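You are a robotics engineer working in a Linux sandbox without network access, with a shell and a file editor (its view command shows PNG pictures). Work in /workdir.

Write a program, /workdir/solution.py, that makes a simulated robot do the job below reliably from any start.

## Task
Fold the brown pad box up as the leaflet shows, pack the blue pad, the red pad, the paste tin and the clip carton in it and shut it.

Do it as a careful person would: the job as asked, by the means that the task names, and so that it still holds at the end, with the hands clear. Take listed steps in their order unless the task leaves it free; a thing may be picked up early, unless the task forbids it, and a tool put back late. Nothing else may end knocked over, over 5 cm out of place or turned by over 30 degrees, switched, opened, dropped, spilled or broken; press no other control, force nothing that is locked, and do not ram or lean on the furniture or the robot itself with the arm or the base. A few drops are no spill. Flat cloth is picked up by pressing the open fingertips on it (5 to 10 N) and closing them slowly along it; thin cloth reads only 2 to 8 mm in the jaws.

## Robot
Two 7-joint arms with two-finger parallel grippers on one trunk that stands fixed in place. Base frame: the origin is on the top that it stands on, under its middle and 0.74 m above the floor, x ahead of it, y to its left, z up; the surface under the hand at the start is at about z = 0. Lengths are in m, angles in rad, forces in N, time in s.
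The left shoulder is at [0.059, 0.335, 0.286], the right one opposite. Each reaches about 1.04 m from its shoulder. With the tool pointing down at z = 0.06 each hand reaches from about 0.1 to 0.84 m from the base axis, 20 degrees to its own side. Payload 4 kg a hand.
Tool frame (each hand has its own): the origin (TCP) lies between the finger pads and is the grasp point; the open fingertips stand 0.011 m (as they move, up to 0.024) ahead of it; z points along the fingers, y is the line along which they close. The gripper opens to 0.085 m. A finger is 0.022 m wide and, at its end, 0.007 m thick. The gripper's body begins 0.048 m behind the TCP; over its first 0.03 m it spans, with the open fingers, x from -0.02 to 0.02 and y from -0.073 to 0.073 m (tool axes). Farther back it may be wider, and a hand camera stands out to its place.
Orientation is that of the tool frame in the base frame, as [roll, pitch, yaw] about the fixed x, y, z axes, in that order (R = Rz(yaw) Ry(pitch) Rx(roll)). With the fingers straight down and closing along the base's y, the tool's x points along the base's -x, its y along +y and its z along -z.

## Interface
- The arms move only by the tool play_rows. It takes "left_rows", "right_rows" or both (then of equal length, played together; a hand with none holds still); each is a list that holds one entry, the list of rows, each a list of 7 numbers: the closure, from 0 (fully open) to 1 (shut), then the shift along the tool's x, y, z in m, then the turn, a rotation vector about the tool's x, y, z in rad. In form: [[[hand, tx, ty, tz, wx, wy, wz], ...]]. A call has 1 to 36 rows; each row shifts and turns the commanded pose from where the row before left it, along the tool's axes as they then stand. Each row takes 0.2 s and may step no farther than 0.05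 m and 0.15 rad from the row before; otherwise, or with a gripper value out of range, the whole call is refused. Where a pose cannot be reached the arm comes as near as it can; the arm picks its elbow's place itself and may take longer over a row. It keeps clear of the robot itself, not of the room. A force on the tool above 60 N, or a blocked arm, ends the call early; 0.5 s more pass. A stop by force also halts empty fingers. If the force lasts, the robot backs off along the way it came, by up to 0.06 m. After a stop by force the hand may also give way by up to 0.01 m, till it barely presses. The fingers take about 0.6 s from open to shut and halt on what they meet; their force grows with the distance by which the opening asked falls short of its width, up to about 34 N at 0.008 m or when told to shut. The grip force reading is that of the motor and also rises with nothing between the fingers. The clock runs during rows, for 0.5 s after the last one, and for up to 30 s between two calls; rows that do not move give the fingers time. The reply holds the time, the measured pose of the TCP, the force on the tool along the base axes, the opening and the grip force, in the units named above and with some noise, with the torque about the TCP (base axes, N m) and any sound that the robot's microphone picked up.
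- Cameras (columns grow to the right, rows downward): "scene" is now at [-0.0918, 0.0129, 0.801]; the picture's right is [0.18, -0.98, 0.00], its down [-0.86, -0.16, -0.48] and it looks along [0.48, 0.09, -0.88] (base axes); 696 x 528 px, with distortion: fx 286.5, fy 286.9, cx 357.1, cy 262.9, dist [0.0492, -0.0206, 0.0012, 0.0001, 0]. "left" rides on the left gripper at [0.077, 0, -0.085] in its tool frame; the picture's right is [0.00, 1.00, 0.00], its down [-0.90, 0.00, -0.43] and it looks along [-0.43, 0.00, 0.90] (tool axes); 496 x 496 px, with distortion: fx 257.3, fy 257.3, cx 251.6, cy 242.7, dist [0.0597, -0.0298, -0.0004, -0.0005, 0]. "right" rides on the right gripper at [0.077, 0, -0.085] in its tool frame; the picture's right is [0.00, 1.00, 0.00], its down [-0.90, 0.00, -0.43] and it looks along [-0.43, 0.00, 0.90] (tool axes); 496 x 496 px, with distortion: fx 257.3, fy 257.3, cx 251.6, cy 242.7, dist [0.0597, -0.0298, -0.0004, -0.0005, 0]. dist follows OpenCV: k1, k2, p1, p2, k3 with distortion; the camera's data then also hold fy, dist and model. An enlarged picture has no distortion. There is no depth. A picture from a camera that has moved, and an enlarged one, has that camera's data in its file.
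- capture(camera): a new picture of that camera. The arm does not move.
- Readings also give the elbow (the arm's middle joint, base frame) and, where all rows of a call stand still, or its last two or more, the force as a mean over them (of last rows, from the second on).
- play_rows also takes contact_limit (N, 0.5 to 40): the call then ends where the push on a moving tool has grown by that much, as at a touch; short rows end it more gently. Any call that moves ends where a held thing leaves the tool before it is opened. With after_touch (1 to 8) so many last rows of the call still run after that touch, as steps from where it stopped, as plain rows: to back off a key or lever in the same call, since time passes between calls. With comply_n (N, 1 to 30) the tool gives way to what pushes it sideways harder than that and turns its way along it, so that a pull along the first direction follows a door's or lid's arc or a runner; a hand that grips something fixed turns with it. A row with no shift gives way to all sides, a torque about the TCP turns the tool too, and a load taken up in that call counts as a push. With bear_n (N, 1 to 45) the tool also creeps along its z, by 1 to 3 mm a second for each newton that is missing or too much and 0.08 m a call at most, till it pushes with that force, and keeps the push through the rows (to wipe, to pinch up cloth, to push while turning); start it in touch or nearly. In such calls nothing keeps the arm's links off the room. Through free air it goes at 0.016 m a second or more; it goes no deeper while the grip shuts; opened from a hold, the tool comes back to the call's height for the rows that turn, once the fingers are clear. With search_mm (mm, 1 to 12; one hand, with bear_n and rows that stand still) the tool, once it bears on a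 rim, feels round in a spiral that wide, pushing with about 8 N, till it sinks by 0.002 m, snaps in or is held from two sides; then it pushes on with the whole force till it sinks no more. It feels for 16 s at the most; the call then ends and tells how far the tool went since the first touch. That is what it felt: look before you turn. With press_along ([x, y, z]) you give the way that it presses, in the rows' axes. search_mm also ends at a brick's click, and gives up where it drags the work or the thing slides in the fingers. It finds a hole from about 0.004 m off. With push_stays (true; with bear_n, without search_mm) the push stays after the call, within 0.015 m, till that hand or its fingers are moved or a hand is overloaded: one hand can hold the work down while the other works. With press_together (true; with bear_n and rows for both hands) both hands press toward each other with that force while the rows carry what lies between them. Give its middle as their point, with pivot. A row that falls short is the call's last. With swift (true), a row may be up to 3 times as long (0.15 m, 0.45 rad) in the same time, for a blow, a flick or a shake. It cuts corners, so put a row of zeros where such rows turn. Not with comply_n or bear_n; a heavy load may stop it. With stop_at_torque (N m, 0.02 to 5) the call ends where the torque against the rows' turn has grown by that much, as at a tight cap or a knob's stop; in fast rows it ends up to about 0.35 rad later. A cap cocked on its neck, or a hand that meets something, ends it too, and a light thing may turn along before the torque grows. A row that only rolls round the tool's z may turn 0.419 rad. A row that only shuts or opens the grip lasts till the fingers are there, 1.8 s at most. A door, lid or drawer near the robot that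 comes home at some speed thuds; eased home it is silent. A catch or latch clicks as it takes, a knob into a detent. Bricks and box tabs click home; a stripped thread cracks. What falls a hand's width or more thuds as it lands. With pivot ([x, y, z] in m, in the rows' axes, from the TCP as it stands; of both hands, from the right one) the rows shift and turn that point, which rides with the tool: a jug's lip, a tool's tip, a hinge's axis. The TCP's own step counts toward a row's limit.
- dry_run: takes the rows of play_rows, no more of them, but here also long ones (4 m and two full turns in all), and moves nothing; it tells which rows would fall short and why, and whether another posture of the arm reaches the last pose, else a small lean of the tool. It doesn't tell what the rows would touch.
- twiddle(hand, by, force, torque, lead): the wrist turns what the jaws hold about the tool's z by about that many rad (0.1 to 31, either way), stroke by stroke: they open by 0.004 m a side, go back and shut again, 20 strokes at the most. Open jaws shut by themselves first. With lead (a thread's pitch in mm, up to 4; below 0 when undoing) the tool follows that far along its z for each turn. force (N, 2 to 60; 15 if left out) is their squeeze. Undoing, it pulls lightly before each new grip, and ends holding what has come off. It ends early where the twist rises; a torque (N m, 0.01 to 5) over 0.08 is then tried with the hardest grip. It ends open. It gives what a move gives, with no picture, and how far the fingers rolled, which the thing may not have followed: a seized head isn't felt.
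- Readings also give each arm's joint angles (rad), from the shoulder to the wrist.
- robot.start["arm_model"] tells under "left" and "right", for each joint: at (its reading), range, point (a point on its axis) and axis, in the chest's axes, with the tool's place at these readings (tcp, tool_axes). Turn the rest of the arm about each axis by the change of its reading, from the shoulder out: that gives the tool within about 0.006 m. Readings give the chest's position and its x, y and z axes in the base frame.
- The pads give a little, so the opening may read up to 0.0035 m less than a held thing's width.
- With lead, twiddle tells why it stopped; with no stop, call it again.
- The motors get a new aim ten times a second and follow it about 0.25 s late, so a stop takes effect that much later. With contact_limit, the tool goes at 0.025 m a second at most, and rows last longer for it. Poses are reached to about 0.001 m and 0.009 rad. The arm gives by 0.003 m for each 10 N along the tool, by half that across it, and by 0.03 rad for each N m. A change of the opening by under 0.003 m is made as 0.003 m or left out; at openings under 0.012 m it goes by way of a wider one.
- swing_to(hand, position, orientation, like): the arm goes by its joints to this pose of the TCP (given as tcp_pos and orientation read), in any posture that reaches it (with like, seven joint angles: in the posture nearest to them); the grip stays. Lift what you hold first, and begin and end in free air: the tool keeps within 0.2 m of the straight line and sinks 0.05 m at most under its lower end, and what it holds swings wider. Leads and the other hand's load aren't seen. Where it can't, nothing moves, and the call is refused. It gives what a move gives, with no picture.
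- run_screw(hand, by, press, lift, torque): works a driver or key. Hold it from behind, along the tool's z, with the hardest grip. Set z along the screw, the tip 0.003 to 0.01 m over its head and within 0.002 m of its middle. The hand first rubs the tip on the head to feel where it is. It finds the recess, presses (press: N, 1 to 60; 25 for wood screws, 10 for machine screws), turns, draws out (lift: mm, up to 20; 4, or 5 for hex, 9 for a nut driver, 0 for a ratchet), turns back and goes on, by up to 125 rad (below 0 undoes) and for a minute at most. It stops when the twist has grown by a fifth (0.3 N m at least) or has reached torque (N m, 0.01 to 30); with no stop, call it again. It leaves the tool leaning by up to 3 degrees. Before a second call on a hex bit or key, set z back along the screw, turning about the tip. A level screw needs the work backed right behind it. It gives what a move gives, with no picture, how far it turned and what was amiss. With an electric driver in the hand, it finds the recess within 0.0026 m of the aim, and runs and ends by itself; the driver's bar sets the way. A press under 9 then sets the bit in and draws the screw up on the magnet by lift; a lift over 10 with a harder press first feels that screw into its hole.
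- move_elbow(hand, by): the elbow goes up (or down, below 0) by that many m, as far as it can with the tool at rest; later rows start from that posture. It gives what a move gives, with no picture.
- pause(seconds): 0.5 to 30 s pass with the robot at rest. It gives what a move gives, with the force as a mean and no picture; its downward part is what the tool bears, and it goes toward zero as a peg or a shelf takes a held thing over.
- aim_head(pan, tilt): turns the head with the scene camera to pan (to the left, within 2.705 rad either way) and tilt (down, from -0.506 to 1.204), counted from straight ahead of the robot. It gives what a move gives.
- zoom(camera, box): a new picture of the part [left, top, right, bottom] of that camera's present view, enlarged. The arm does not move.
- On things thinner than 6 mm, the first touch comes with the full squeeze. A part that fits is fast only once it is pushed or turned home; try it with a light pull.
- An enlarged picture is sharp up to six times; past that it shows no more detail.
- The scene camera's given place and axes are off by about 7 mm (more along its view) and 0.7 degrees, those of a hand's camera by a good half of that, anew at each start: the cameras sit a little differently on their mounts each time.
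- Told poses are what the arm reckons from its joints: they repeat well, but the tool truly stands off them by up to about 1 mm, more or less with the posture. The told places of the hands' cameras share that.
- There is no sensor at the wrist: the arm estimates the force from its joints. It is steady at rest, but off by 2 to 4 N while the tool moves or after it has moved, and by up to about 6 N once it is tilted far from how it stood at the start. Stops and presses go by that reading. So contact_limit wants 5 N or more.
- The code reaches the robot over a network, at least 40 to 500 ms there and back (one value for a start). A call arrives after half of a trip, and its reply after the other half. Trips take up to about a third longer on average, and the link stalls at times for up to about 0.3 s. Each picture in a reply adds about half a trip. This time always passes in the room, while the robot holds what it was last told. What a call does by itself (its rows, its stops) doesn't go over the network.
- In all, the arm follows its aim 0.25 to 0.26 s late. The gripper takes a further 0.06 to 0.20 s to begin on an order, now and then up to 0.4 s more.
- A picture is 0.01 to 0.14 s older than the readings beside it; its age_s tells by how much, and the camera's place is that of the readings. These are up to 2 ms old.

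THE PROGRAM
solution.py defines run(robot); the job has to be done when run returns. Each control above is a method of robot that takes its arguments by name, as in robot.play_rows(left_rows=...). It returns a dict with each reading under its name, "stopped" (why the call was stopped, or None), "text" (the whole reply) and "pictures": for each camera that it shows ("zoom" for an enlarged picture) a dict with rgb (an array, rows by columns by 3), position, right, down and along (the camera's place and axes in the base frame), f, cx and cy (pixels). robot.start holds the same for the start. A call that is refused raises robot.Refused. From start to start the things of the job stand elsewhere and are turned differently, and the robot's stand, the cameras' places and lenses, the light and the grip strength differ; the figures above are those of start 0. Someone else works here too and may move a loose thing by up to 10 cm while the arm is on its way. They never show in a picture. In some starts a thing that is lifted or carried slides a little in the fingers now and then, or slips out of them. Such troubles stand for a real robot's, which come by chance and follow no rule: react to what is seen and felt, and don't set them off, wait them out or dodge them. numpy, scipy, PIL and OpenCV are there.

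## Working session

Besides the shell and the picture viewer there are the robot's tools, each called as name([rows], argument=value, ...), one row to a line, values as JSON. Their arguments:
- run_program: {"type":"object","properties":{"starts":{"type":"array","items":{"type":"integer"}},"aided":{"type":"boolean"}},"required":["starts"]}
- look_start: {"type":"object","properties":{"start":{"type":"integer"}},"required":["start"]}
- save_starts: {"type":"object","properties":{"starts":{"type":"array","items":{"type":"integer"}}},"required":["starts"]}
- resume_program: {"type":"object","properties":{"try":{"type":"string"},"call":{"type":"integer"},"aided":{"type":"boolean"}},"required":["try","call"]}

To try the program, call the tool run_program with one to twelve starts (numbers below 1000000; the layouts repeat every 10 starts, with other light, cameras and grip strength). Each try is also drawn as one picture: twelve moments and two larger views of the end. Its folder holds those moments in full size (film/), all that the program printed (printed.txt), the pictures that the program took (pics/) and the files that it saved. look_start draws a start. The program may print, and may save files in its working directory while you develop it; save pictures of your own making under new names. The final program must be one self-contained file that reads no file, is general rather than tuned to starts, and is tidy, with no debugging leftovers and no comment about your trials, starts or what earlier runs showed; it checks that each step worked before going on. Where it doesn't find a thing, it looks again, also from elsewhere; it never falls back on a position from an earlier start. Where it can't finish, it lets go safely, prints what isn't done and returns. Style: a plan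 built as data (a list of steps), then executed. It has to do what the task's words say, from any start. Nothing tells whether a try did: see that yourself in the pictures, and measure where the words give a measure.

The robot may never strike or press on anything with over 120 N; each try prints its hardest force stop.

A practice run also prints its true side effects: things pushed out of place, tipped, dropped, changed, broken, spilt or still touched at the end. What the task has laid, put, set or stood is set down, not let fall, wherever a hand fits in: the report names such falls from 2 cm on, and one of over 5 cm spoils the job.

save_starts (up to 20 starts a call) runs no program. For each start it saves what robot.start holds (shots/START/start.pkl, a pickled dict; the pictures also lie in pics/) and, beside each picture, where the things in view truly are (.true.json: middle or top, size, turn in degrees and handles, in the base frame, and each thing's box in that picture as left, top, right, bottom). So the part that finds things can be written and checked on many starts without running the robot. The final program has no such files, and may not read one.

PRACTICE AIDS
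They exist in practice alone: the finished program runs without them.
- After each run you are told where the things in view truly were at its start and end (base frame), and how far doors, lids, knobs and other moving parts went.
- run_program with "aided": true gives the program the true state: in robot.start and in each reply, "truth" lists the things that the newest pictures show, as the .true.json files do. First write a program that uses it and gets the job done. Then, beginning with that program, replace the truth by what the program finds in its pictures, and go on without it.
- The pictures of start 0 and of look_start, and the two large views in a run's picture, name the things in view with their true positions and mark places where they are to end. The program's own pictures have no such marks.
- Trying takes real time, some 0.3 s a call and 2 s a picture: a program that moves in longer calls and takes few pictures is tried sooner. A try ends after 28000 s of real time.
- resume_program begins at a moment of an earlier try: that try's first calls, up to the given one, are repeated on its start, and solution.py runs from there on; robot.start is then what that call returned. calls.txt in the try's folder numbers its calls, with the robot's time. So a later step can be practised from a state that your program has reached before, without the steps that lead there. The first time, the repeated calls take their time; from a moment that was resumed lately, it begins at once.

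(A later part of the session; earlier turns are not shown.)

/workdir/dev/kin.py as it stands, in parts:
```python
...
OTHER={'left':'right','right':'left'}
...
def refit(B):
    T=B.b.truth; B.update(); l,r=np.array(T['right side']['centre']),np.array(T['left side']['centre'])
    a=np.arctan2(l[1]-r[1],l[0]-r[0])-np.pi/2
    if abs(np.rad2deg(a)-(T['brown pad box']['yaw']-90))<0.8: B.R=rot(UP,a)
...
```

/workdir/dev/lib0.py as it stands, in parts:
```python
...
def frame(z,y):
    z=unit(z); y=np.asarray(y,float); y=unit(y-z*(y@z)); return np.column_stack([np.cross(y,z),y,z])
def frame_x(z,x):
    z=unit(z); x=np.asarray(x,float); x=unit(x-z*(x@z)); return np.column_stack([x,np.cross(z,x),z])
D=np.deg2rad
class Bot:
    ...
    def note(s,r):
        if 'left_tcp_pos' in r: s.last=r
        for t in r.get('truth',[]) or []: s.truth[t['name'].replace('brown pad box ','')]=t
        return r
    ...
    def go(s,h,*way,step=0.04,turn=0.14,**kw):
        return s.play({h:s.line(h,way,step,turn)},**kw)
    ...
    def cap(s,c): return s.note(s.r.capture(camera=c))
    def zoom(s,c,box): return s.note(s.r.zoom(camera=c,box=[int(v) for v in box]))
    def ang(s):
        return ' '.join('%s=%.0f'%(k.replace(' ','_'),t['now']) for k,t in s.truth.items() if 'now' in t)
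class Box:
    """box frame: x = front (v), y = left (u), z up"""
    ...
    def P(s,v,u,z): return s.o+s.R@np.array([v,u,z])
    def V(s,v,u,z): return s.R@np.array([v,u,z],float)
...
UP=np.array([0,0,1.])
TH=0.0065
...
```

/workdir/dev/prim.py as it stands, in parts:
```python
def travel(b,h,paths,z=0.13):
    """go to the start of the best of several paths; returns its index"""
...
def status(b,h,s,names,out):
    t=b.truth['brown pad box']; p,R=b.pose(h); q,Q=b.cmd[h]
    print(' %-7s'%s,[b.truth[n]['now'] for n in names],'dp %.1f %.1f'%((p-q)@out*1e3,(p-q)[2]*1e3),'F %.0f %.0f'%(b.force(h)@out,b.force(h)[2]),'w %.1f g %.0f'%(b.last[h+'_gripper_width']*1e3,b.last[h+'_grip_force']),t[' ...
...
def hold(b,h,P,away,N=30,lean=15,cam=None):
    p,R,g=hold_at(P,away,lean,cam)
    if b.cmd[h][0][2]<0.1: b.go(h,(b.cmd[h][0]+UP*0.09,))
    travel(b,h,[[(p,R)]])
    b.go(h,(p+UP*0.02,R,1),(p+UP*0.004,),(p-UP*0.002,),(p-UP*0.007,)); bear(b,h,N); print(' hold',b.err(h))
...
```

```bash
cd /workdir; ls; ls dev runs; cat dev/mk.sh; cat dev/lib0.py
```

```text
__pycache__
dev
pics
runs
shots
solution.py
start0
dev:
e1.py
e2.py
e3.py
e4.py
e5.py
e6.py
e7.py
e8.py
kin.py
lib0.py
m.png
mk.sh
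model.py
mont.py
prim.py
scenes.png
t.py
vis.py

runs:
002_start6
003_start8
004_start8
005_start4
006_start4
007_start4
008_start4
009_start4
010_start4
011_start4
012_start4
013_start4
014_start7
015_start4
016_start4
017_start0
018_start0
019_start0
020_start0
cd /workdir; cat dev/lib0.py dev/model.py dev/kin.py dev/prim.py dev/$1.py > solution.py; python3 -m py_compile solution.py; date
import numpy as np, cv2, pickle
from scipy.spatial.transform import Rotation as Rot
np.set_printoptions(precision=4, suppress=True, linewidth=160)
def unit(v):
    v=np.asarray(v,float); return v/np.linalg.norm(v)
def rot(axis,a): return Rot.from_rotvec(unit(axis)*a).as_matrix()
def frame(z,y):
    z=unit(z); y=np.asarray(y,float); y=unit(y-z*(y@z)); return np.column_stack([np.cross(y,z),y,z])
def frame_x(z,x):
    z=unit(z); x=np.asarray(x,float); x=unit(x-z*(x@z)); return np.column_stack([x,np.cross(z,x),z])
D=np.deg2rad
class Bot:
    def __init__(s,robot):
        s.r=robot; s.last=robot.start; s.cmd={}; s.grip={}; s.truth={}; s.n=0
        for h in ('left','right'):
            s.cmd[h]=s.pose(h); s.grip[h]=float(np.clip(1-s.last[h+'_gripper_width']/0.0851,0,1))
            if s.grip[h]>0.97: s.grip[h]=1.0
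        s.note(robot.start)
    def note(s,r):
        if 'left_tcp_pos' in r: s.last=r
        for t in r.get('truth',[]) or []: s.truth[t['name'].replace('brown pad box ','')]=t
        return r
    def pose(s,h):
        return np.array(s.last[h+'_tcp_pos'],float), Rot.from_euler('xyz',s.last[h+'_orientation']).as_matrix()
    def force(s,h): return np.array(s.last[h+'_contact_force'])
    def sync(s,h): s.cmd[h]=s.pose(h)
    def play(s,paths,**kw):
        """paths: hand -> list of (p,R,grip), one row each"""
        n=max(len(v) for v in paths.values())
        for k in range(0,n,36):
            args={}
            for h,path in paths.items():
                path=path+[path[-1]]*(n-len(path))
                p,R=s.cmd[h]; rows=[]
                for q,Q,g in path[k:k+36]:
                    rows.append([float(g)]+(R.T@(q-p)).tolist()+Rot.from_matrix(R.T@Q).as_rotvec().tolist()); p,R=q,Q
                s.cmd[h]=(p,R); s.grip[h]=g; args[h+'_rows']=[rows]
            r=s.note(s.r.play_rows(**args,**kw)); s.n+=1
            if r['stopped']:
                print('STOP',r['stopped'])
                for h in paths: s.sync(h)
                break
        return r
    def line(s,h,way,step=0.04,turn=0.14):
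        p,R=s.cmd[h]; g=s.grip[h]; out=[]
        for w in way:
            q=p if w[0] is None else np.asarray(w[0],float); Q=R if len(w)<2 or w[1] is None else w[1]; G=g if len(w)<3 else w[2]
            rv=Rot.from_matrix(R.T@Q).as_rotvec()
            n=max(1,int(np.ceil(max(np.linalg.norm(q-p)/step,np.linalg.norm(rv)/turn))))
            for i in range(1,n+1): out.append((p+(q-p)*i/n,R@Rot.from_rotvec(rv*i/n).as_matrix(),g+(G-g)*i/n))
            p,R,g=q,Q,G
        return out
    def go(s,h,*way,step=0.04,turn=0.14,**kw):
        return s.play({h:s.line(h,way,step,turn)},**kw)
    def err(s,h):
        p,R=s.pose(h); q,Q=s.cmd[h]
        return '%s p%s dp(mm)%s dR %.3f F%s w %.4f'%(h,p,np.round((p-q)*1e3,1),np.linalg.norm(Rot.from_matrix(Q.T@R).as_rotvec()),s.force(h),s.last[h+'_gripper_width'])
    def cap(s,c): return s.note(s.r.capture(camera=c))
    def zoom(s,c,box): return s.note(s.r.zoom(camera=c,box=[int(v) for v in box]))
    def ang(s):
        return ' '.join('%s=%.0f'%(k.replace(' ','_'),t['now']) for k,t in s.truth.items() if 'now' in t)
class Box:
    """box frame: x = front (v), y = left (u), z up"""
    def __init__(s,b): s.b=b; s.update()
    def update(s):
        T=s.b.truth; t=T['brown pad box']; c=np.array(t['centre']); a=D(t['yaw']-90)
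        s.o=np.array([c[0],c[1],0.]); s.R=rot([0,0,1],a)
    def set(s,x,y,deg): s.o=np.array([x,y,0.]); s.R=rot([0,0,1],D(deg))
    def P(s,v,u,z): return s.o+s.R@np.array([v,u,z])
    def V(s,v,u,z): return s.R@np.array([v,u,z],float)
    def inv(s,p): return s.R.T@(np.asarray(p)-s.o)
CL=np.array([0,0.25,0.5,0.75,1.0]); WD=np.array([0.0851,0.0643,0.0419,0.0211,0.0]); TP=np.array([0.011,0.018,0.0225,0.0242,0.024])
def closure(w): return float(np.interp(w,WD[::-1],CL[::-1]))
def reach(w): return 0.0242-0.0572+np.sqrt(0.0572**2-(w/2-0.0063)**2)
UP=np.array([0,0,1.])
TH=0.0065
def pinch_pose(H,out,d,w,tilt,press,flip,squeeze=0.0,z0=0.003):
    """anchor finger's back corner at distance d inside hinge point H; hand tilted inward by tilt"""
    yv=out*np.cos(tilt)+UP*np.sin(tilt); zv=out*np.sin(tilt)-UP*np.cos(tilt)
    A=H-out*d+UP*(z0-press)
    p=A+yv*(w/2+TH)-zv*reach(w)
    return p,frame(zv,yv*flip),closure(max(w-squeeze,0))
def edge_geo(d,L,a,depth):
    """opening and tilt that put the flap's lower outer corner on the outer pad, depth above its tip"""
    ex=d+L*np.cos(a)+0.0015*np.sin(a); ez=-0.0015+L*np.sin(a)-0.0015*np.cos(a)
    r=np.hypot(ex,ez); off=np.arcsin(depth/r)
    return r*np.cos(off)-TH, np.arctan2(ez,ex)-off
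def tipp(p,R): return np.asarray(p)-R[:,2]*0.024
def push_geo(L,a,depth):
    """where the pushing face (s outward of the hinge) and the tip (z) stand for flap angle a"""
    s=L*np.cos(a)+0.0015*np.sin(a); z=0.0015+L*np.sin(a)-0.0015*np.cos(a)
    if a<=np.pi/2: return s,z-depth
    r=L-depth
    return r*np.cos(a)+0.0015*np.sin(a), 0.0015+r*np.sin(a)-0.0015*np.cos(a)
```

```bash
cd /workdir; cat dev/kin.py; cat dev/prim.py; cat dev/e7.py
```

```text
def skew(a): return np.array([[0,-a[2],a[1]],[a[2],0,-a[0]],[-a[1],a[0],0.]])
class Arm:
    """Kinematics of one arm, batched over postures."""
    def __init__(s,model,chest):
        s.at=np.array(model['at']); s.axis=np.array([unit(a) for a in model['axis']])
        s.point=np.array(model['point'])+chest; s.tcp=np.array(model['tcp'])+chest
        U,_,Vt=np.linalg.svd(np.array(model['tool_axes']).T); s.R0=U@Vt
        s.lo,s.hi=np.array(model['range']).T
        s.K=np.array([skew(a) for a in s.axis]); s.K2=s.K@s.K
    def fk(s,q):
        q=np.atleast_2d(q); n=len(q); R=np.tile(np.eye(3),(n,1,1)); t=np.zeros((n,3)); pts=[]; axes=[]
        for j in range(7):
            pts.append(R@s.point[j]+t); axes.append(R@s.axis[j]); a=(q[:,j]-s.at[j])[:,None,None]
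            R=R@(np.eye(3)+np.sin(a)*s.K[j]+(1-np.cos(a))*s.K2[j]); t=pts[-1]-R@s.point[j]
        return R@s.tcp+t,R@s.R0,np.stack(pts,1),np.stack(axes,1)
    def ik(s,q,p,R,iters=12,limit=True):
        q=np.array(q,float)
        for i in range(iters+1):
            P,Q,pts,axes=s.fk(q)
            e=np.hstack([p-P,0.3*Rot.from_matrix(R@Q.transpose(0,2,1)).as_rotvec()]); miss=np.linalg.norm(e,axis=1)
            if i==iters or miss.max()<2e-4: return q,miss
            J=np.concatenate([np.cross(axes,P[:,None]-pts),0.3*axes],2)
            dq=(J@np.linalg.solve(J.transpose(0,2,1)@J+4e-4*np.eye(6),e[...,None]))[...,0]
            q=q+dq/np.maximum(1,np.abs(dq).max(1,keepdims=True)/0.5)
            if limit: q=np.clip(q,s.lo,s.hi)
    def spheres(s,q):
        P,Q,pts,_=s.fk(q); out=[]; rad=[]
        for a,b,n,r in ((pts[:,1],pts[:,3],8,0.05),(pts[:,3],pts[:,5],7,0.045),(pts[:,5],P-0.1*Q[:,:,2],5,0.045)):
            for f in np.linspace(0,1,n): out.append(a+(b-a)*f); rad.append(r)
        for off,r in (((0,0.04,-0.06),0.03),((0,-0.04,-0.06),0.03),((0.077,0,-0.095),0.025),((0,0,-0.01),0.02)):
            out.append(P+Q@np.array(off)); rad.append(r)
        return np.stack(out,1),np.array(rad)
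    def column(s): return np.array([[s.point[0][0],s.point[0][1],z] for z in np.linspace(0.02,0.28,6)]),np.full(6,0.05)
MAST=(np.array([[-0.1*f,0,0.78*f] for f in np.linspace(0,1,18)]+[[0.045,0,0.09]]),np.array([0.03]*17+[0.06,0.03]))
def gap(A,B):
    (a,ra),(b,rb)=A,B
    return (np.linalg.norm(a[:,:,None]-b[None,None],axis=-1)-ra[:,None]-rb[None]).min((1,2))
def join(*S): return np.vstack([x[0].reshape(-1,3) for x in S]),np.concatenate([x[1] for x in S])
def postures(arm,path,obst,n=60,now=None,seed=0):
    """ranked start postures from which the arm can follow path"""
    rng=np.random.default_rng(seed); p,R=path[0][:2]; d=p-arm.point[1]
    q=np.column_stack([-np.arctan2(d[1],d[0])*-np.sign(arm.axis[0][2])+rng.uniform(-1.3,1.3,n),rng.uniform(0.2,1.3,n),rng.uniform(-1.3,1.3,n),rng.uniform(1,2.3,n),rng.uniform(-3,3,n),rng.uniform(-1.5,1.5,n),rng.uniform(-3,3,n)])
    q,_=arm.ik(q,p,R,25,limit=False); q=(q+np.pi)%(2*np.pi)-np.pi
    if now is not None: q[0]=now
    q,miss=arm.ik(q,p,R,25); q0=q.copy(); room=np.full(n,9.); lim=np.full(n,9.)
    for w in path:
        q,m=arm.ik(q,w[0],w[1],8); miss=np.maximum(miss,m); S=arm.spheres(q)
        room=np.minimum(room,np.minimum(gap(S,obst),gap((S[0][:,15:],S[1][15:]),arm.column())))
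        room=np.minimum(room,(S[0][:,:17,2]-S[1][:17]).min(1))
        lim=np.minimum(lim,np.minimum(q-arm.lo,arm.hi-q).min(1))
    score=np.minimum(room,0.08)*10+np.minimum(lim,0.5)-100*(miss>1e-3)
    if now is not None: score=score-0.03*np.abs(q0-now).sum(1)
    k=np.argsort(-score)
    return q0[k],room[k],lim[k],miss[k]
OTHER={'left':'right','right':'left'}
def arms(b):
    if not hasattr(b,'arm'):
        st=b.r.start
        b.arm={h:Arm(st['arm_model'][h],np.array(st['chest position'])) for h in OTHER} if 'arm_model' in st else {h:Arm(MODEL[h],np.array([0,0,0.2858])) for h in OTHER}
    return b.arm
def swing(b,h,path,alt=None):
    A=arms(b); o=OTHER[h]; obst=join(MAST,A[o].column(),A[o].spheres(b.last[o+'_joint angles']))
    now=np.array(b.last[h+'_joint angles']); q,room,lim,miss=postures(A[h],path,obst,now=now)
    print('swing',h,'q',np.round(q[0],2),'room %.3f lim %.2f miss %.4f'%(room[0],lim[0],miss[0]))
    for k in range(0,30,6):
        try:
            r=b.note(b.r.swing_to(hand=h,position=[float(x) for x in path[0][0]],orientation=Rot.from_matrix(path[0][1]).as_euler('xyz').tolist(),like=q[k].tolist()))
            b.cmd[h]=(np.array(path[0][0]),path[0][1]); print('  got',np.round(r[h+'_joint angles'],2),r['stopped'],'t',r['t']); return True
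        except b.r.Refused as e: print('  refused',e)
    return False
def probe(b,h,way):
    p,R=b.cmd[h]; rows=[]
    for q,Q,g in b.line(h,way,0.01)[:36]:
        rows.append([float(g)]+(R.T@(q-p)).tolist()+Rot.from_matrix(R.T@Q).as_rotvec().tolist()); p,R=q,Q
    return b.r.dry_run(**{h+'_rows':[rows]})['text']
CAM=np.array([0.077,0,-0.085]); CAMT=np.array([[0,1,0],[-0.9027,0,-0.4303],[-0.4303,0,0.9027]]).T
def eye(at,target,down):
    al=unit(np.asarray(target,float)-at); down=np.asarray(down,float); down=unit(down-al*(down@al))
    R=np.column_stack([np.cross(down,al),down,al])@CAMT.T
    return np.asarray(at,float)-R@CAM,R
def refit(B):
    T=B.b.truth; B.update(); l,r=np.array(T['right side']['centre']),np.array(T['left side']['centre'])
    a=np.arctan2(l[1]-r[1],l[0]-r[0])-np.pi/2
    if abs(np.rad2deg(a)-(T['brown pad box']['yaw']-90))<0.8: B.R=rot(UP,a)
def bear(b,h,N,way=None):
    """lower the hand till it presses with N; returns the extra depth"""
    p,R=b.cmd[h]; z0=p[2]
    for i in range(4):
        f=b.force(h)[2]
        if abs(f-N)<2.5: break
        b.go(h,(b.cmd[h][0]-UP*np.clip((N-f)/2400,-0.01,0.008),),step=0.004)
    return z0-b.cmd[h][0][2]
def travel(b,h,paths,z=0.13):
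    """go to the start of the best of several paths; returns its index"""
    A=arms(b); o=OTHER[h]; obst=join(MAST,A[o].column(),A[o].spheres(b.last[o+'_joint angles']))
    p,R=b.cmd[h]
    if p[2]<z-0.01: b.go(h,([p[0],p[1],z],))
    now=np.array(b.last[h+'_joint angles']); best=None
    for i,path in enumerate(paths):
        path=[(np.array([path[0][0][0],path[0][0][1],max(z,path[0][0][2])]),path[0][1])]+list(path)
        q,room,lim,miss=postures(A[h],path,obst,now=now)
        sc=min(room[0],0.06)*10+min(lim[0],0.3)-100*(miss[0]>1e-3)-0.05*np.abs(q[0]-now).sum()
        if best is None or sc>best[0]: best=(sc,i,path,q,room[0],lim[0],miss[0])
    sc,i,path,q,room,lim,miss=best
    print('travel',h,i,np.round(q[0],2),'room %.3f lim %.2f miss %.4f'%(room,lim,miss))
    for k in range(0,18,6):
        try:
            r=b.note(b.r.swing_to(hand=h,position=[float(x) for x in path[0][0]],orientation=Rot.from_matrix(path[0][1]).as_euler('xyz').tolist(),like=q[k].tolist()))
            b.cmd[h]=path[0][:2]; return i
        except b.r.Refused as e: print('  refused',e)
    b.go(h,path[0][:2]); print('  by rows',b.err(h)); return i
def hold_pose(H,out,a,r,flip,down=0.0):
    """closed on a flap that stands at angle a, fingertips r from the hinge"""
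    e=out*np.cos(a)+UP*np.sin(a); n=out*np.sin(a)-UP*np.cos(a)
    return H+UP*(0.0015-down)+e*(r+0.024),frame(-e,n*flip)
def pry_path(H,out,d,L,top,press,fl,sq=0.0065,shrink=0.004,depth=0.0005):
    path=[]
    for a in np.arange(0,top+1,5):
        dd=d-shrink*a/top; w,t=edge_geo(dd,L,D(a),depth); path.append(pinch_pose(H,out,dd,w,t+D(1),press,fl,sq))
    return path,dd,w,t
def status(b,h,s,names,out):
    t=b.truth['brown pad box']; p,R=b.pose(h); q,Q=b.cmd[h]
    print(' %-7s'%s,[b.truth[n]['now'] for n in names],'dp %.1f %.1f'%((p-q)@out*1e3,(p-q)[2]*1e3),'F %.0f %.0f'%(b.force(h)@out,b.force(h)[2]),'w %.1f g %.0f'%(b.last[h+'_gripper_width']*1e3,b.last[h+'_grip_force']),t['centre'][:2],t['yaw'],t['tilt'],'t',round(b.last['t']))
def pry(b,h,H,out,L,names,N=18,top=65,fl=None,extra=None,d=None):
    st=lambda s: status(b,h,s,names,out)
    d=d or 0.085+TH-L-0.008
    def whole(fl): return [pinch_pose(H,out,d,0.085,D(-2),-0.01,fl)]+pry_path(H,out,d,L,top,0,fl)[0][::3]+(extra(fl) if extra else [])
    fls=[1,-1] if fl is None else [fl]
    fl=fls[travel(b,h,[whole(f) for f in fls])]
    p,R,g=pinch_pose(H,out,d,0.085,D(-2),-0.01,fl)
    b.go(h,(p,R,0),(p-UP*0.010,),(p-UP*0.013,),(p-UP*0.016,)); press=0.006+bear(b,h,N); st('down')
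    w,t=edge_geo(d-0.004,L,0,0.0005); b.go(h,pinch_pose(H,out,d-0.004,w,t+D(1),press,fl,0.0065),(None,)); st('squeeze')
    p,R=b.pose(h); w=b.last[h+'_gripper_width']; y=R[:,1]*fl
    e=p+R[:,2]*reach(w)+y*w/2; H=H+out*((e-H)@out-L); d=w+TH-L
    path,d,w,t=pry_path(H,out,d,L,top,press,fl)
    b.go(h,*path[1:7]); st('30'); b.go(h,*path[7:]); st('top')
    b.go(h,pinch_pose(H,out,d,w,t,press*0.3,fl,0.002),pinch_pose(H,out,d,w+0.008,t,press*0.3,fl),pinch_pose(H,out,d,0.08,t*0.7,press*0.2,fl),pinch_pose(H,out,d,0.08,0,-0.002,fl)); st('free')
    return H,fl
def grasp_path(H,out,fl,a0,r,w0=0.06):
    p,R=hold_pose(H,out,a0,r,fl); n=R[:,1]*fl; path=[]
    for w in list(np.linspace(w0,0.003,7)):
        path.append((p+n*(w/2-0.0015-0.003*(w>0.004))+R[:,2]*(0.024-reach(w))+UP*np.cos(a0)*max(0,w-0.022),R,closure(w)))
    return path+[(p,R,1.0)]
def finish(b,h,H,out,fl,names,over,rest,a0=80,r=0.006):
    st=lambda s: status(b,h,s,names,out)
    path=grasp_path(H,out,fl,D(a0),r)
    b.go(h,*path,(None,),(None,),step=0.02); st('grasp')
    b.go(h,*[hold_pose(H,out,D(a),r,fl,0.0015) for a in np.linspace(a0,over,int((over-a0)/6)+2)[1:]]); st('over')
    b.go(h,hold_pose(H,out,D(rest),r,fl,0.0005),(None,None,closure(0.025)),(None,),(None,),(hold_pose(H,out,D(rest),0.06,fl)[0],)); st('off')
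def fold(b,h,H,out,L,names,over,rest,N=18,top=65,r=0.006,a0=80):
    H,fl=pry(b,h,H,out,L,names,N,top,extra=lambda f:[hold_pose(H,out,D(a),r,f) for a in (a0,over)])
    finish(b,h,H,out,fl,names,over,rest,a0,r)
def finger(T,out,lam,w,fl):
    """tool pose that has the inner tip edge of the outer finger at T, leaning outward by lam"""
    y=out*np.cos(lam)-UP*np.sin(lam); z=-(UP*np.cos(lam)+out*np.sin(lam))
    return T-y*w/2-z*reach(w),frame(z,y*fl),closure(w)
def hold_at(P,away,lean=15,cam=None):
    z=-(UP*np.cos(D(lean))+away*np.sin(D(lean))); R=frame_x(z,away if cam is None else cam)
    low=0.011*abs(R[2,0])+TH*abs(R[2,1])
    return P+UP*low-z*0.024,R,1.0
def hold(b,h,P,away,N=30,lean=15,cam=None):
    p,R,g=hold_at(P,away,lean,cam)
    if b.cmd[h][0][2]<0.1: b.go(h,(b.cmd[h][0]+UP*0.09,))
    travel(b,h,[[(p,R)]])
    b.go(h,(p+UP*0.02,R,1),(p+UP*0.004,),(p-UP*0.002,),(p-UP*0.007,)); bear(b,h,N); print(' hold',b.err(h))
def lift_path(H,out,L,top,fl,w=0.075,ov=0.007,lam=D(4),rest=None):
    path=[finger(H+out*(L+0.006)+UP*z,out,lam,w,fl) for z in (0.012,0.003,-0.001)]
    path+=[finger(H+out*s-UP*0.001,out,lam,w,fl) for s in (L,L-ov,L-ov)]
    for a in D(np.arange(5,top+1,5)):
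        path.append(finger(H+out*((L-ov)*np.cos(a)+0.0015*np.sin(a))+UP*((L-ov*0.7)*np.sin(a)),out,lam,w,fl))
    return path
def raise_flap(b,h,H,out,L,names,over,rest,fl,ov=0.007,r=0.006,top=65,w=0.075):
    st=lambda s: status(b,h,s,names,out)
    path=lift_path(H,out,L,top,fl,w,ov)
    b.go(h,*path[:6]); st('touch'); b.go(h,*path[6:12]); st('30'); b.go(h,*path[12:]); st('top')
    if over is None:
        b.go(h,finger(H+out*(L+0.005)+UP*(L+0.003),out,D(4),w,fl)); st('free'); return
    b.go(h,finger(H+out*(L+0.003)+UP*(L+0.003),out,D(4),w,fl),finger(H+out*(L+0.003)+UP*0.006,out,D(4),w,fl)); st('free')
    a0=D(86); path=[]
    for f in np.linspace(0,1,9)[1:]:
        path.append(finger(H+out*((L+0.003)*(1-f)+0.002*f)+UP*(0.006+(r-0.0045)*f),out,D(4),w*(1-f)+0.003*f,fl))
    b.go(h,*path,hold_pose(H,out,a0,r,fl)+(1.0,),(None,)); st('grasp')
    b.go(h,*[hold_pose(H,out,D(a),r,fl,0.001) for a in np.linspace(86,over,int((over-86)/6)+2)[1:]]); st('over')
    b.go(h,hold_pose(H,out,D(rest),r,fl),(None,None,closure(0.025)),(None,),(None,),(hold_pose(H,out,D(rest),0.06,fl)[0],)); st('off')
def ear_path(B,sv,su,R,over=110,r=0.03,z=0.024):
    H=B.P(sv*0.061,su*0.119,z+0.024); path=[]
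    for a,extra in [(0,0.012)]+[(a,0) for a in np.linspace(0,over,12)]+[(over,0),(over-25,0.002)]:
        a=D(a); e=B.V(sv*np.cos(a),-su*np.sin(a),0); n=B.V(sv*np.sin(a),su*np.cos(a),0)
        path.append((H+r*e+n*(0.0015+extra+0.011*abs(R[:,0]@n)+TH*abs(R[:,1]@n)),R,1.0))
    return [(path[0][0]+UP*0.04,R,1.0)]+path+[(path[-1][0]+UP*0.04,R,1.0)]
def run(robot):
    b=Bot(robot); B=Box(b); refit(B)
    for su,h,nm in ((-1,'right','left'),(1,'left','right')):
        H,out=B.P(0,su*0.119,0),B.V(0,su,0); o=OTHER[h]
        b.go(o,(B.P(0,-su*0.2,0.15),)) if su>0 else None
        fl=[1,-1][travel(b,h,[lift_path(H,out,0.042,65,f)[::4]+[hold_pose(H,out,D(110),0.006,f)] for f in (1,-1)])]
        hold(b,o,B.P(0,-su*0.04,0.003),-out)
        raise_flap(b,h,H,out,0.042,[nm+' side'],110,90,fl); refit(B)
    for su,h,nm in ((1,'left','right'),(-1,'right','left')):
        o=OTHER[h]; R=frame_x(-UP,B.V(0,su,0))
        if su<0:
            b.go(o,(B.P(-0.05,0.2,0.15),)); b.go(h,(b.cmd[h][0]+UP*0.1,),(B.P(0,-0.15,0.15),)); hold(b,o,B.P(0,0.05,0.003),B.V(0,1,0),N=15,lean=10)
        for sv,fb in ((1,'front'),(-1,'back')):
            path=ear_path(B,sv,su,R); travel(b,h,[path[::4]],0.1)
            names=[nm+' side',nm+' %s ear'%fb]
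            b.go(h,*path[:-2]); status(b,h,'ear',names,B.V(0,su,0)); b.go(h,*path[-2:]); status(b,h,'off',names,B.V(0,su,0))
    b.go('right',(B.P(0,-0.25,0.2),)); b.cap('scene'); b.zoom('scene',[300,190,470,350]); print(b.ang())
```

```bash
cd /workdir; cat dev/e8.py; cat runs/020_start0/printed.txt; ls runs/020_start0 runs/020_start0/pics; cat runs/020_start0/calls.txt | head -80; ls start0/pics
```

```text
import re
def reachlen(b,h,d,n=36,step=0.006):
    p,R=b.cmd[h]; row=[b.grip[h]]+(R.T@(unit(d)*step)).tolist()+[0,0,0]
    t=b.r.dry_run(**{h+'_rows':[[row]*n]})['text']; m=re.search(r'\(row (\d+): ([^;]*);',t)
    if not m: return 'free'
    return '%s %s'%(np.round(p+unit(d)*step*(int(m.group(1))-1),3),m.group(2)[-20:])
def run(robot):
    b=Bot(robot); h='left'
    def yaw(a): return rot(UP,D(a))@frame([0,0,-1],[0,1,0])
    b.go('right',([0.35,-0.55,0.3],))
    for a in (180,90,0):
        travel(b,h,[[(np.array([0.2,0,0.15]),yaw(a))]],0.15)
        print('yaw',a,'camera dir',yaw(a)[:,0])
        for z in (0.15,0.09,0.06):
            b.go(h,([0.2,0,z],)); print(' z',z,'to mast',reachlen(b,h,[-1,0,0]))
        b.go(h,([0.15,-0.15,0.06],)); print(' to base',reachlen(b,h,[-0.09,-0.18,0]),' back',reachlen(b,h,[-1,0,0],step=0.01))
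        b.go(h,([0.02,-0.16,0.06],)); print(b.err(h)); print(' to mast',reachlen(b,h,[-0.02,0.16,0]),' to base',reachlen(b,h,[0.04,-0.17,0]),' back',reachlen(b,h,[-1,0,0],step=0.01))
        b.go(h,([0.15,-0.15,0.06],),([0.2,0,0.15],))
    for ar in (0,90):
        b.go(h,([0.33,0.2,0.15],))
        travel(b,'right',[[(np.array([0.33,-0.05,0.15]),yaw(ar))]],0.15)
        for a in (0,90,-90):
            travel(b,h,[[(np.array([0.33,0.2,0.15]),yaw(a))]],0.15)
            print('right cam',yaw(ar)[:,0],'left cam',yaw(a)[:,0],reachlen(b,h,[0,-1,0]))
    b.go(h,([0.33,0.4,0.25],)); h='right'
    for a in (0,90):
        travel(b,h,[[(np.array([0.2,-0.05,0.1]),yaw(a))]],0.1); b.go(h,([0.2,-0.05,0.05],))
        print('right to own base',reachlen(b,h,[-0.14,-0.28,0]))
    R=rot([1,0,0],D(-30))@yaw(0); b.go(h,([0.15,-0.1,0.05],R)); print(b.err(h),R[:,2]); print('lean',reachlen(b,h,[-0.09,-0.23,0]))
travel right 1 [ 0.66  0.23 -0.03  2.3  -0.07  0.56  2.28] room 0.129 lim 0.12 miss 0.0000
travel left 0 [ 0.25  0.44 -0.54  2.08 -0.02  0.55 -2.05] room 0.095 lim 0.36 miss 0.0000
 hold left p[0.3186 0.0373 0.028 ] dp(mm)[-0.1 -0.7 11.8] dR 0.007 F[-4.2  0.3 31.3] w 0.0000
 touch   [0.0] dp 5.6 -0.2 F 12 2 w 76.8 g 6 [0.308, -0.007] 77.0 0 t 12
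 30      [23.4] dp 5.6 -1.4 F 9 -2 w 76.4 g 4 [0.308, -0.006] 77.0 0 t 14
 top     [55.0] dp 4.8 1.0 F 11 5 w 76.8 g 6 [0.308, -0.006] 77.0 0 t 17
 free    [23.7] dp 0.2 -0.1 F 0 -0 w 75.2 g 0 [0.308, -0.006] 77.0 0 t 18
 grasp   [84.9] dp -0.3 1.0 F 2 2 w 3.2 g 7 [0.309, -0.006] 77.0 0 t 26
 over    [109.1] dp -0.9 2.0 F 1 5 w 3.2 g 7 [0.309, -0.007] 77.0 0 t 28
 off     [54.6] dp -0.0 0.2 F 2 -1 w 24.9 g 0 [0.309, -0.007] 77.0 0 t 30
travel left 1 [ 0.19  0.4  -0.51  2.1   0.21  0.67 -0.59] room 0.114 lim 0.34 miss 0.0000
travel right 0 [-0.15  0.67 -1.29  2.23  1.01  0.67  2.69] room 0.096 lim 0.20 miss 0.0000
 hold right p[ 0.2981 -0.0516  0.028 ] dp(mm)[-0.2  0.4  9.3] dR 0.008 F[-1.7 -4.9 30.6] w 0.0000
 touch   [0.1] dp 6.5 -0.5 F 11 -0 w 76.8 g 7 [0.309, -0.006] 77.0 0 t 49
 30      [27.2] dp 5.4 -0.5 F 8 1 w 76.8 g 6 [0.309, -0.006] 77.0 0 t 51
 top     [59.1] dp 4.4 1.6 F 9 5 w 76.8 g 6 [0.309, -0.006] 77.0 0 t 53
 free    [26.1] dp -0.2 -0.5 F -0 1 w 75.2 g 0 [0.309, -0.006] 77.0 0 t 54
 grasp   [85.2] dp 0.5 1.3 F 2 1 w 3.2 g 5 [0.309, -0.006] 77.0 0 t 62
 over    [109.3] dp 0.1 1.8 F 1 4 w 3.2 g 5 [0.309, -0.006] 77.0 0 t 64
 off     [54.8] dp -0.3 -0.1 F -1 -0 w 24.9 g 0 [0.309, -0.006] 77.0 0 t 67
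travel left 0 [ 0.34  0.57 -0.26  1.85  0.21  0.74 -2.06] room 0.085 lim 0.62 miss 0.0000
 ear     [41.9, -1.4] dp 0.2 -0.1 F 1 0 w 0.0 g 27 [0.309, -0.006] 77.0 0 t 76
 off     [41.9, -1.4] dp 0.5 0.2 F -1 -1 w 0.0 g 28 [0.309, -0.006] 77.0 0 t 78
travel left 0 [ 0.54  0.3  -0.23  2.38  0.15  0.48 -2.23] room 0.085 lim 0.12 miss 0.0000
 ear     [41.9, -1.5] dp 0.5 0.0 F -1 0 w 0.0 g 27 [0.309, -0.006] 77.0 0 t 85
 off     [41.9, -1.5] dp 0.0 0.6 F -1 1 w 0.0 g 27 [0.309, -0.006] 77.0 0 t 86
travel left 0 [ 0.38  0.42 -0.42  2.05  0.03  0.61 -2.12] room 0.159 lim 0.39 miss 0.0000
 hold left p[0.321  0.0462 0.0275] dp(mm)[-0.6 -0.5  6. ] dR 0.003 F[-2.8  1.6 14.9] w 0.0000
travel right 0 [-0.34  1.26 -1.7   2.11  1.24  1.52  2.7 ] room 0.082 lim 0.36 miss 0.0000
 ear     [41.7, -1.5] dp 0.0 -0.1 F 1 0 w 0.0 g 26 [0.309, -0.006] 77.0 0 t 100
 off     [41.7, -1.5] dp 0.0 -0.2 F -0 -1 w 0.0 g 25 [0.309, -0.006] 77.0 0 t 101
travel right 0 [ 0.09  1.07 -1.7   2.41  1.14  1.28  2.01] room 0.080 lim 0.10 miss 0.0000
 ear     [41.7, -1.5] dp 0.2 -0.5 F 0 -0 w 0.0 g 26 [0.309, -0.006] 77.0 0 t 109
 off     [41.7, -1.5] dp 0.3 0.4 F 0 -1 w 0.0 g 25 [0.309, -0.006] 77.0 0 t 110
front_wall=0 wall_top=-0 inner_wall=-0 right_front_ear=-1 left_front_ear=-2 right_side=42 back_wall=0 left_side=42 right_back_ear=-2 left_back_ear=-2 left_lid_wing=-0 lid=-0 right_lid_wing=0
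runs/020_start0:
calls.txt
film
film.png
pics
printed.txt
solution.py

runs/020_start0/pics:
000_left.json
000_left.png
000_right.json
000_right.png
000_scene.json
000_scene.png
061_scene.json
061_scene.png
062_zoom.json
062_zoom.png
1 3.4 s swing_to
2 7.1 s swing_to
3 9.1 s play_rows
4 10.2 s play_rows
5 12.5 s play_rows
6 14.4 s play_rows
7 16.6 s play_rows
8 17.8 s play_rows
9 25.8 s play_rows
10 27.5 s play_rows
11 30.2 s play_rows
12 31.6 s play_rows
13 32.9 s play_rows
14 38.3 s swing_to
15 43.0 s swing_to
16 44.9 s play_rows
17 46.0 s play_rows
18 47.0 s play_rows
19 49.3 s play_rows
20 51.2 s play_rows
21 53.4 s play_rows
22 54.5 s play_rows
23 62.5 s play_rows
24 64.3 s play_rows
25 67.0 s play_rows
26 67.9 s play_rows
27 72.7 s swing_to
28 76.5 s play_rows
29 77.6 s play_rows
30 78.6 s play_rows
31 81.0 s swing_to
32 84.7 s play_rows
33 85.9 s play_rows
34 87.5 s play_rows
35 89.5 s play_rows
36 91.4 s swing_to
37 93.3 s play_rows
38 96.3 s swing_to
39 100.1 s play_rows
40 101.2 s play_rows
41 102.1 s play_rows
42 104.9 s swing_to
43 108.6 s play_rows
44 109.7 s play_rows
45 111.7 s play_rows
46 111.9 s capture
47 112.2 s zoom
000_left.json
000_left.png
000_right.json
000_right.png
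000_scene.json
000_scene.png
```

View /workdir/start0/pics/000_scene.png

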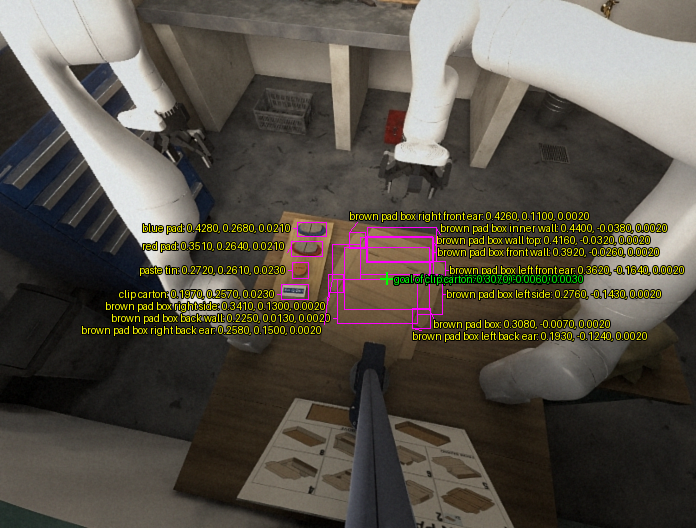

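```bash
cd /workdir; cat >> dev/prim.py <<'EOF'
def sup(R,n): return 0.011*abs(R[:,0]@n)+TH*abs(R[:,1]@n)
def sty(C,R): return (C-R[:,2]*0.024,R,1.0)
def lift2(H,out,L,R,ov=0.007):
    """closed fingers take the flap's edge up by friction, to 90 degrees"""
    def at(s,z): return sty(H+out*(s+sup(R,out))+UP*(z+sup(R,UP)),R)
    path=[at(L+0.006,z) for z in (0.015,0.003,-0.001)]+[at(s,-0.001) for s in (L,L-ov,L-ov)]
    for d in range(5,91,5):
        a=D(d); o=np.interp(d,[0,30,60],[ov,ov,0]); dep=np.interp(d,[0,30,60,90],[0.001,0.003,0.008,0.35*L])
        path.append(at(L*np.cos(a)+0.0015*np.sin(a)-o*np.cos(a),0.0015+L*np.sin(a)-0.0015*np.cos(a)-dep))
    return path
def iron(H,out,a,r,R):
    a=D(a); e=out*np.cos(a)+UP*np.sin(a); n=out*np.sin(a)-UP*np.cos(a); m=out*np.cos(a)*0+e
    c=np.sign(R[:,0]@n)*0.011*R[:,0]*(abs(R[:,0]@n)>1e-3)+np.sign(R[:,1]@n)*TH*R[:,1]*(abs(R[:,1]@n)>1e-3)
    return sty(H+UP*0.0015+e*(r+c@e)+n*(0.0015+sup(R,n)),R)
EOF
cat > dev/e9.py <<'EOF'
def run(robot):
    b=Bot(robot); B=Box(b); refit(B)
    for su,h,nm in ((-1,'right','left'),(1,'left','right')):
        H,out=B.P(0,su*0.119,0),B.V(0,su,0); o=OTHER[h]; L=0.042
        st=lambda s: status(b,h,s,[nm+' side'],out)
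        b.go(o,(B.P(0,-su*0.2,0.15),)) if su>0 else None
        if su<0: Rs=[frame(-UP,out*f) for f in (1,-1)]
        else: Rs=[frame_x(-UP+0.4*B.V(1,0,0),out)]
        R=Rs[travel(b,h,[lift2(H,out,L,R)[::6] for R in Rs])]
        hold(b,o,B.P(0,-su*0.075,0.003),-out)
        path=lift2(H,out,L,R)
        b.go(h,*path[:6]); st('touch'); b.go(h,*path[6:12]); st('30'); b.go(h,*path[12:18]); st('60'); b.go(h,*path[18:]); st('90')
        for top in ((110,130,150,165,178) if su<0 else (178,)):
            b.go(h,*[iron(H,out,a,0.027,R) for a in np.linspace(90,top,int((top-90)/10)+2)]); st('to%d'%top)
            if su>0:
                b.note(robot.pause(seconds=15)); st('held')
            b.go(h,*[iron(H,out,a,0.027,R) for a in np.linspace(top,90,int((top-90)/10)+2)],(iron(H,out,90,0.027,R)[0]+out*0.035,)); st('rest')
            b.note(robot.pause(seconds=8)); st('+8s')
        b.go(h,(b.cmd[h][0]+UP*0.08,))
    b.cap('scene'); b.zoom('scene',[300,190,470,350]); print(b.ang())
EOF
sh dev/mk.sh e9
```

```text
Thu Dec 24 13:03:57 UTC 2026
```

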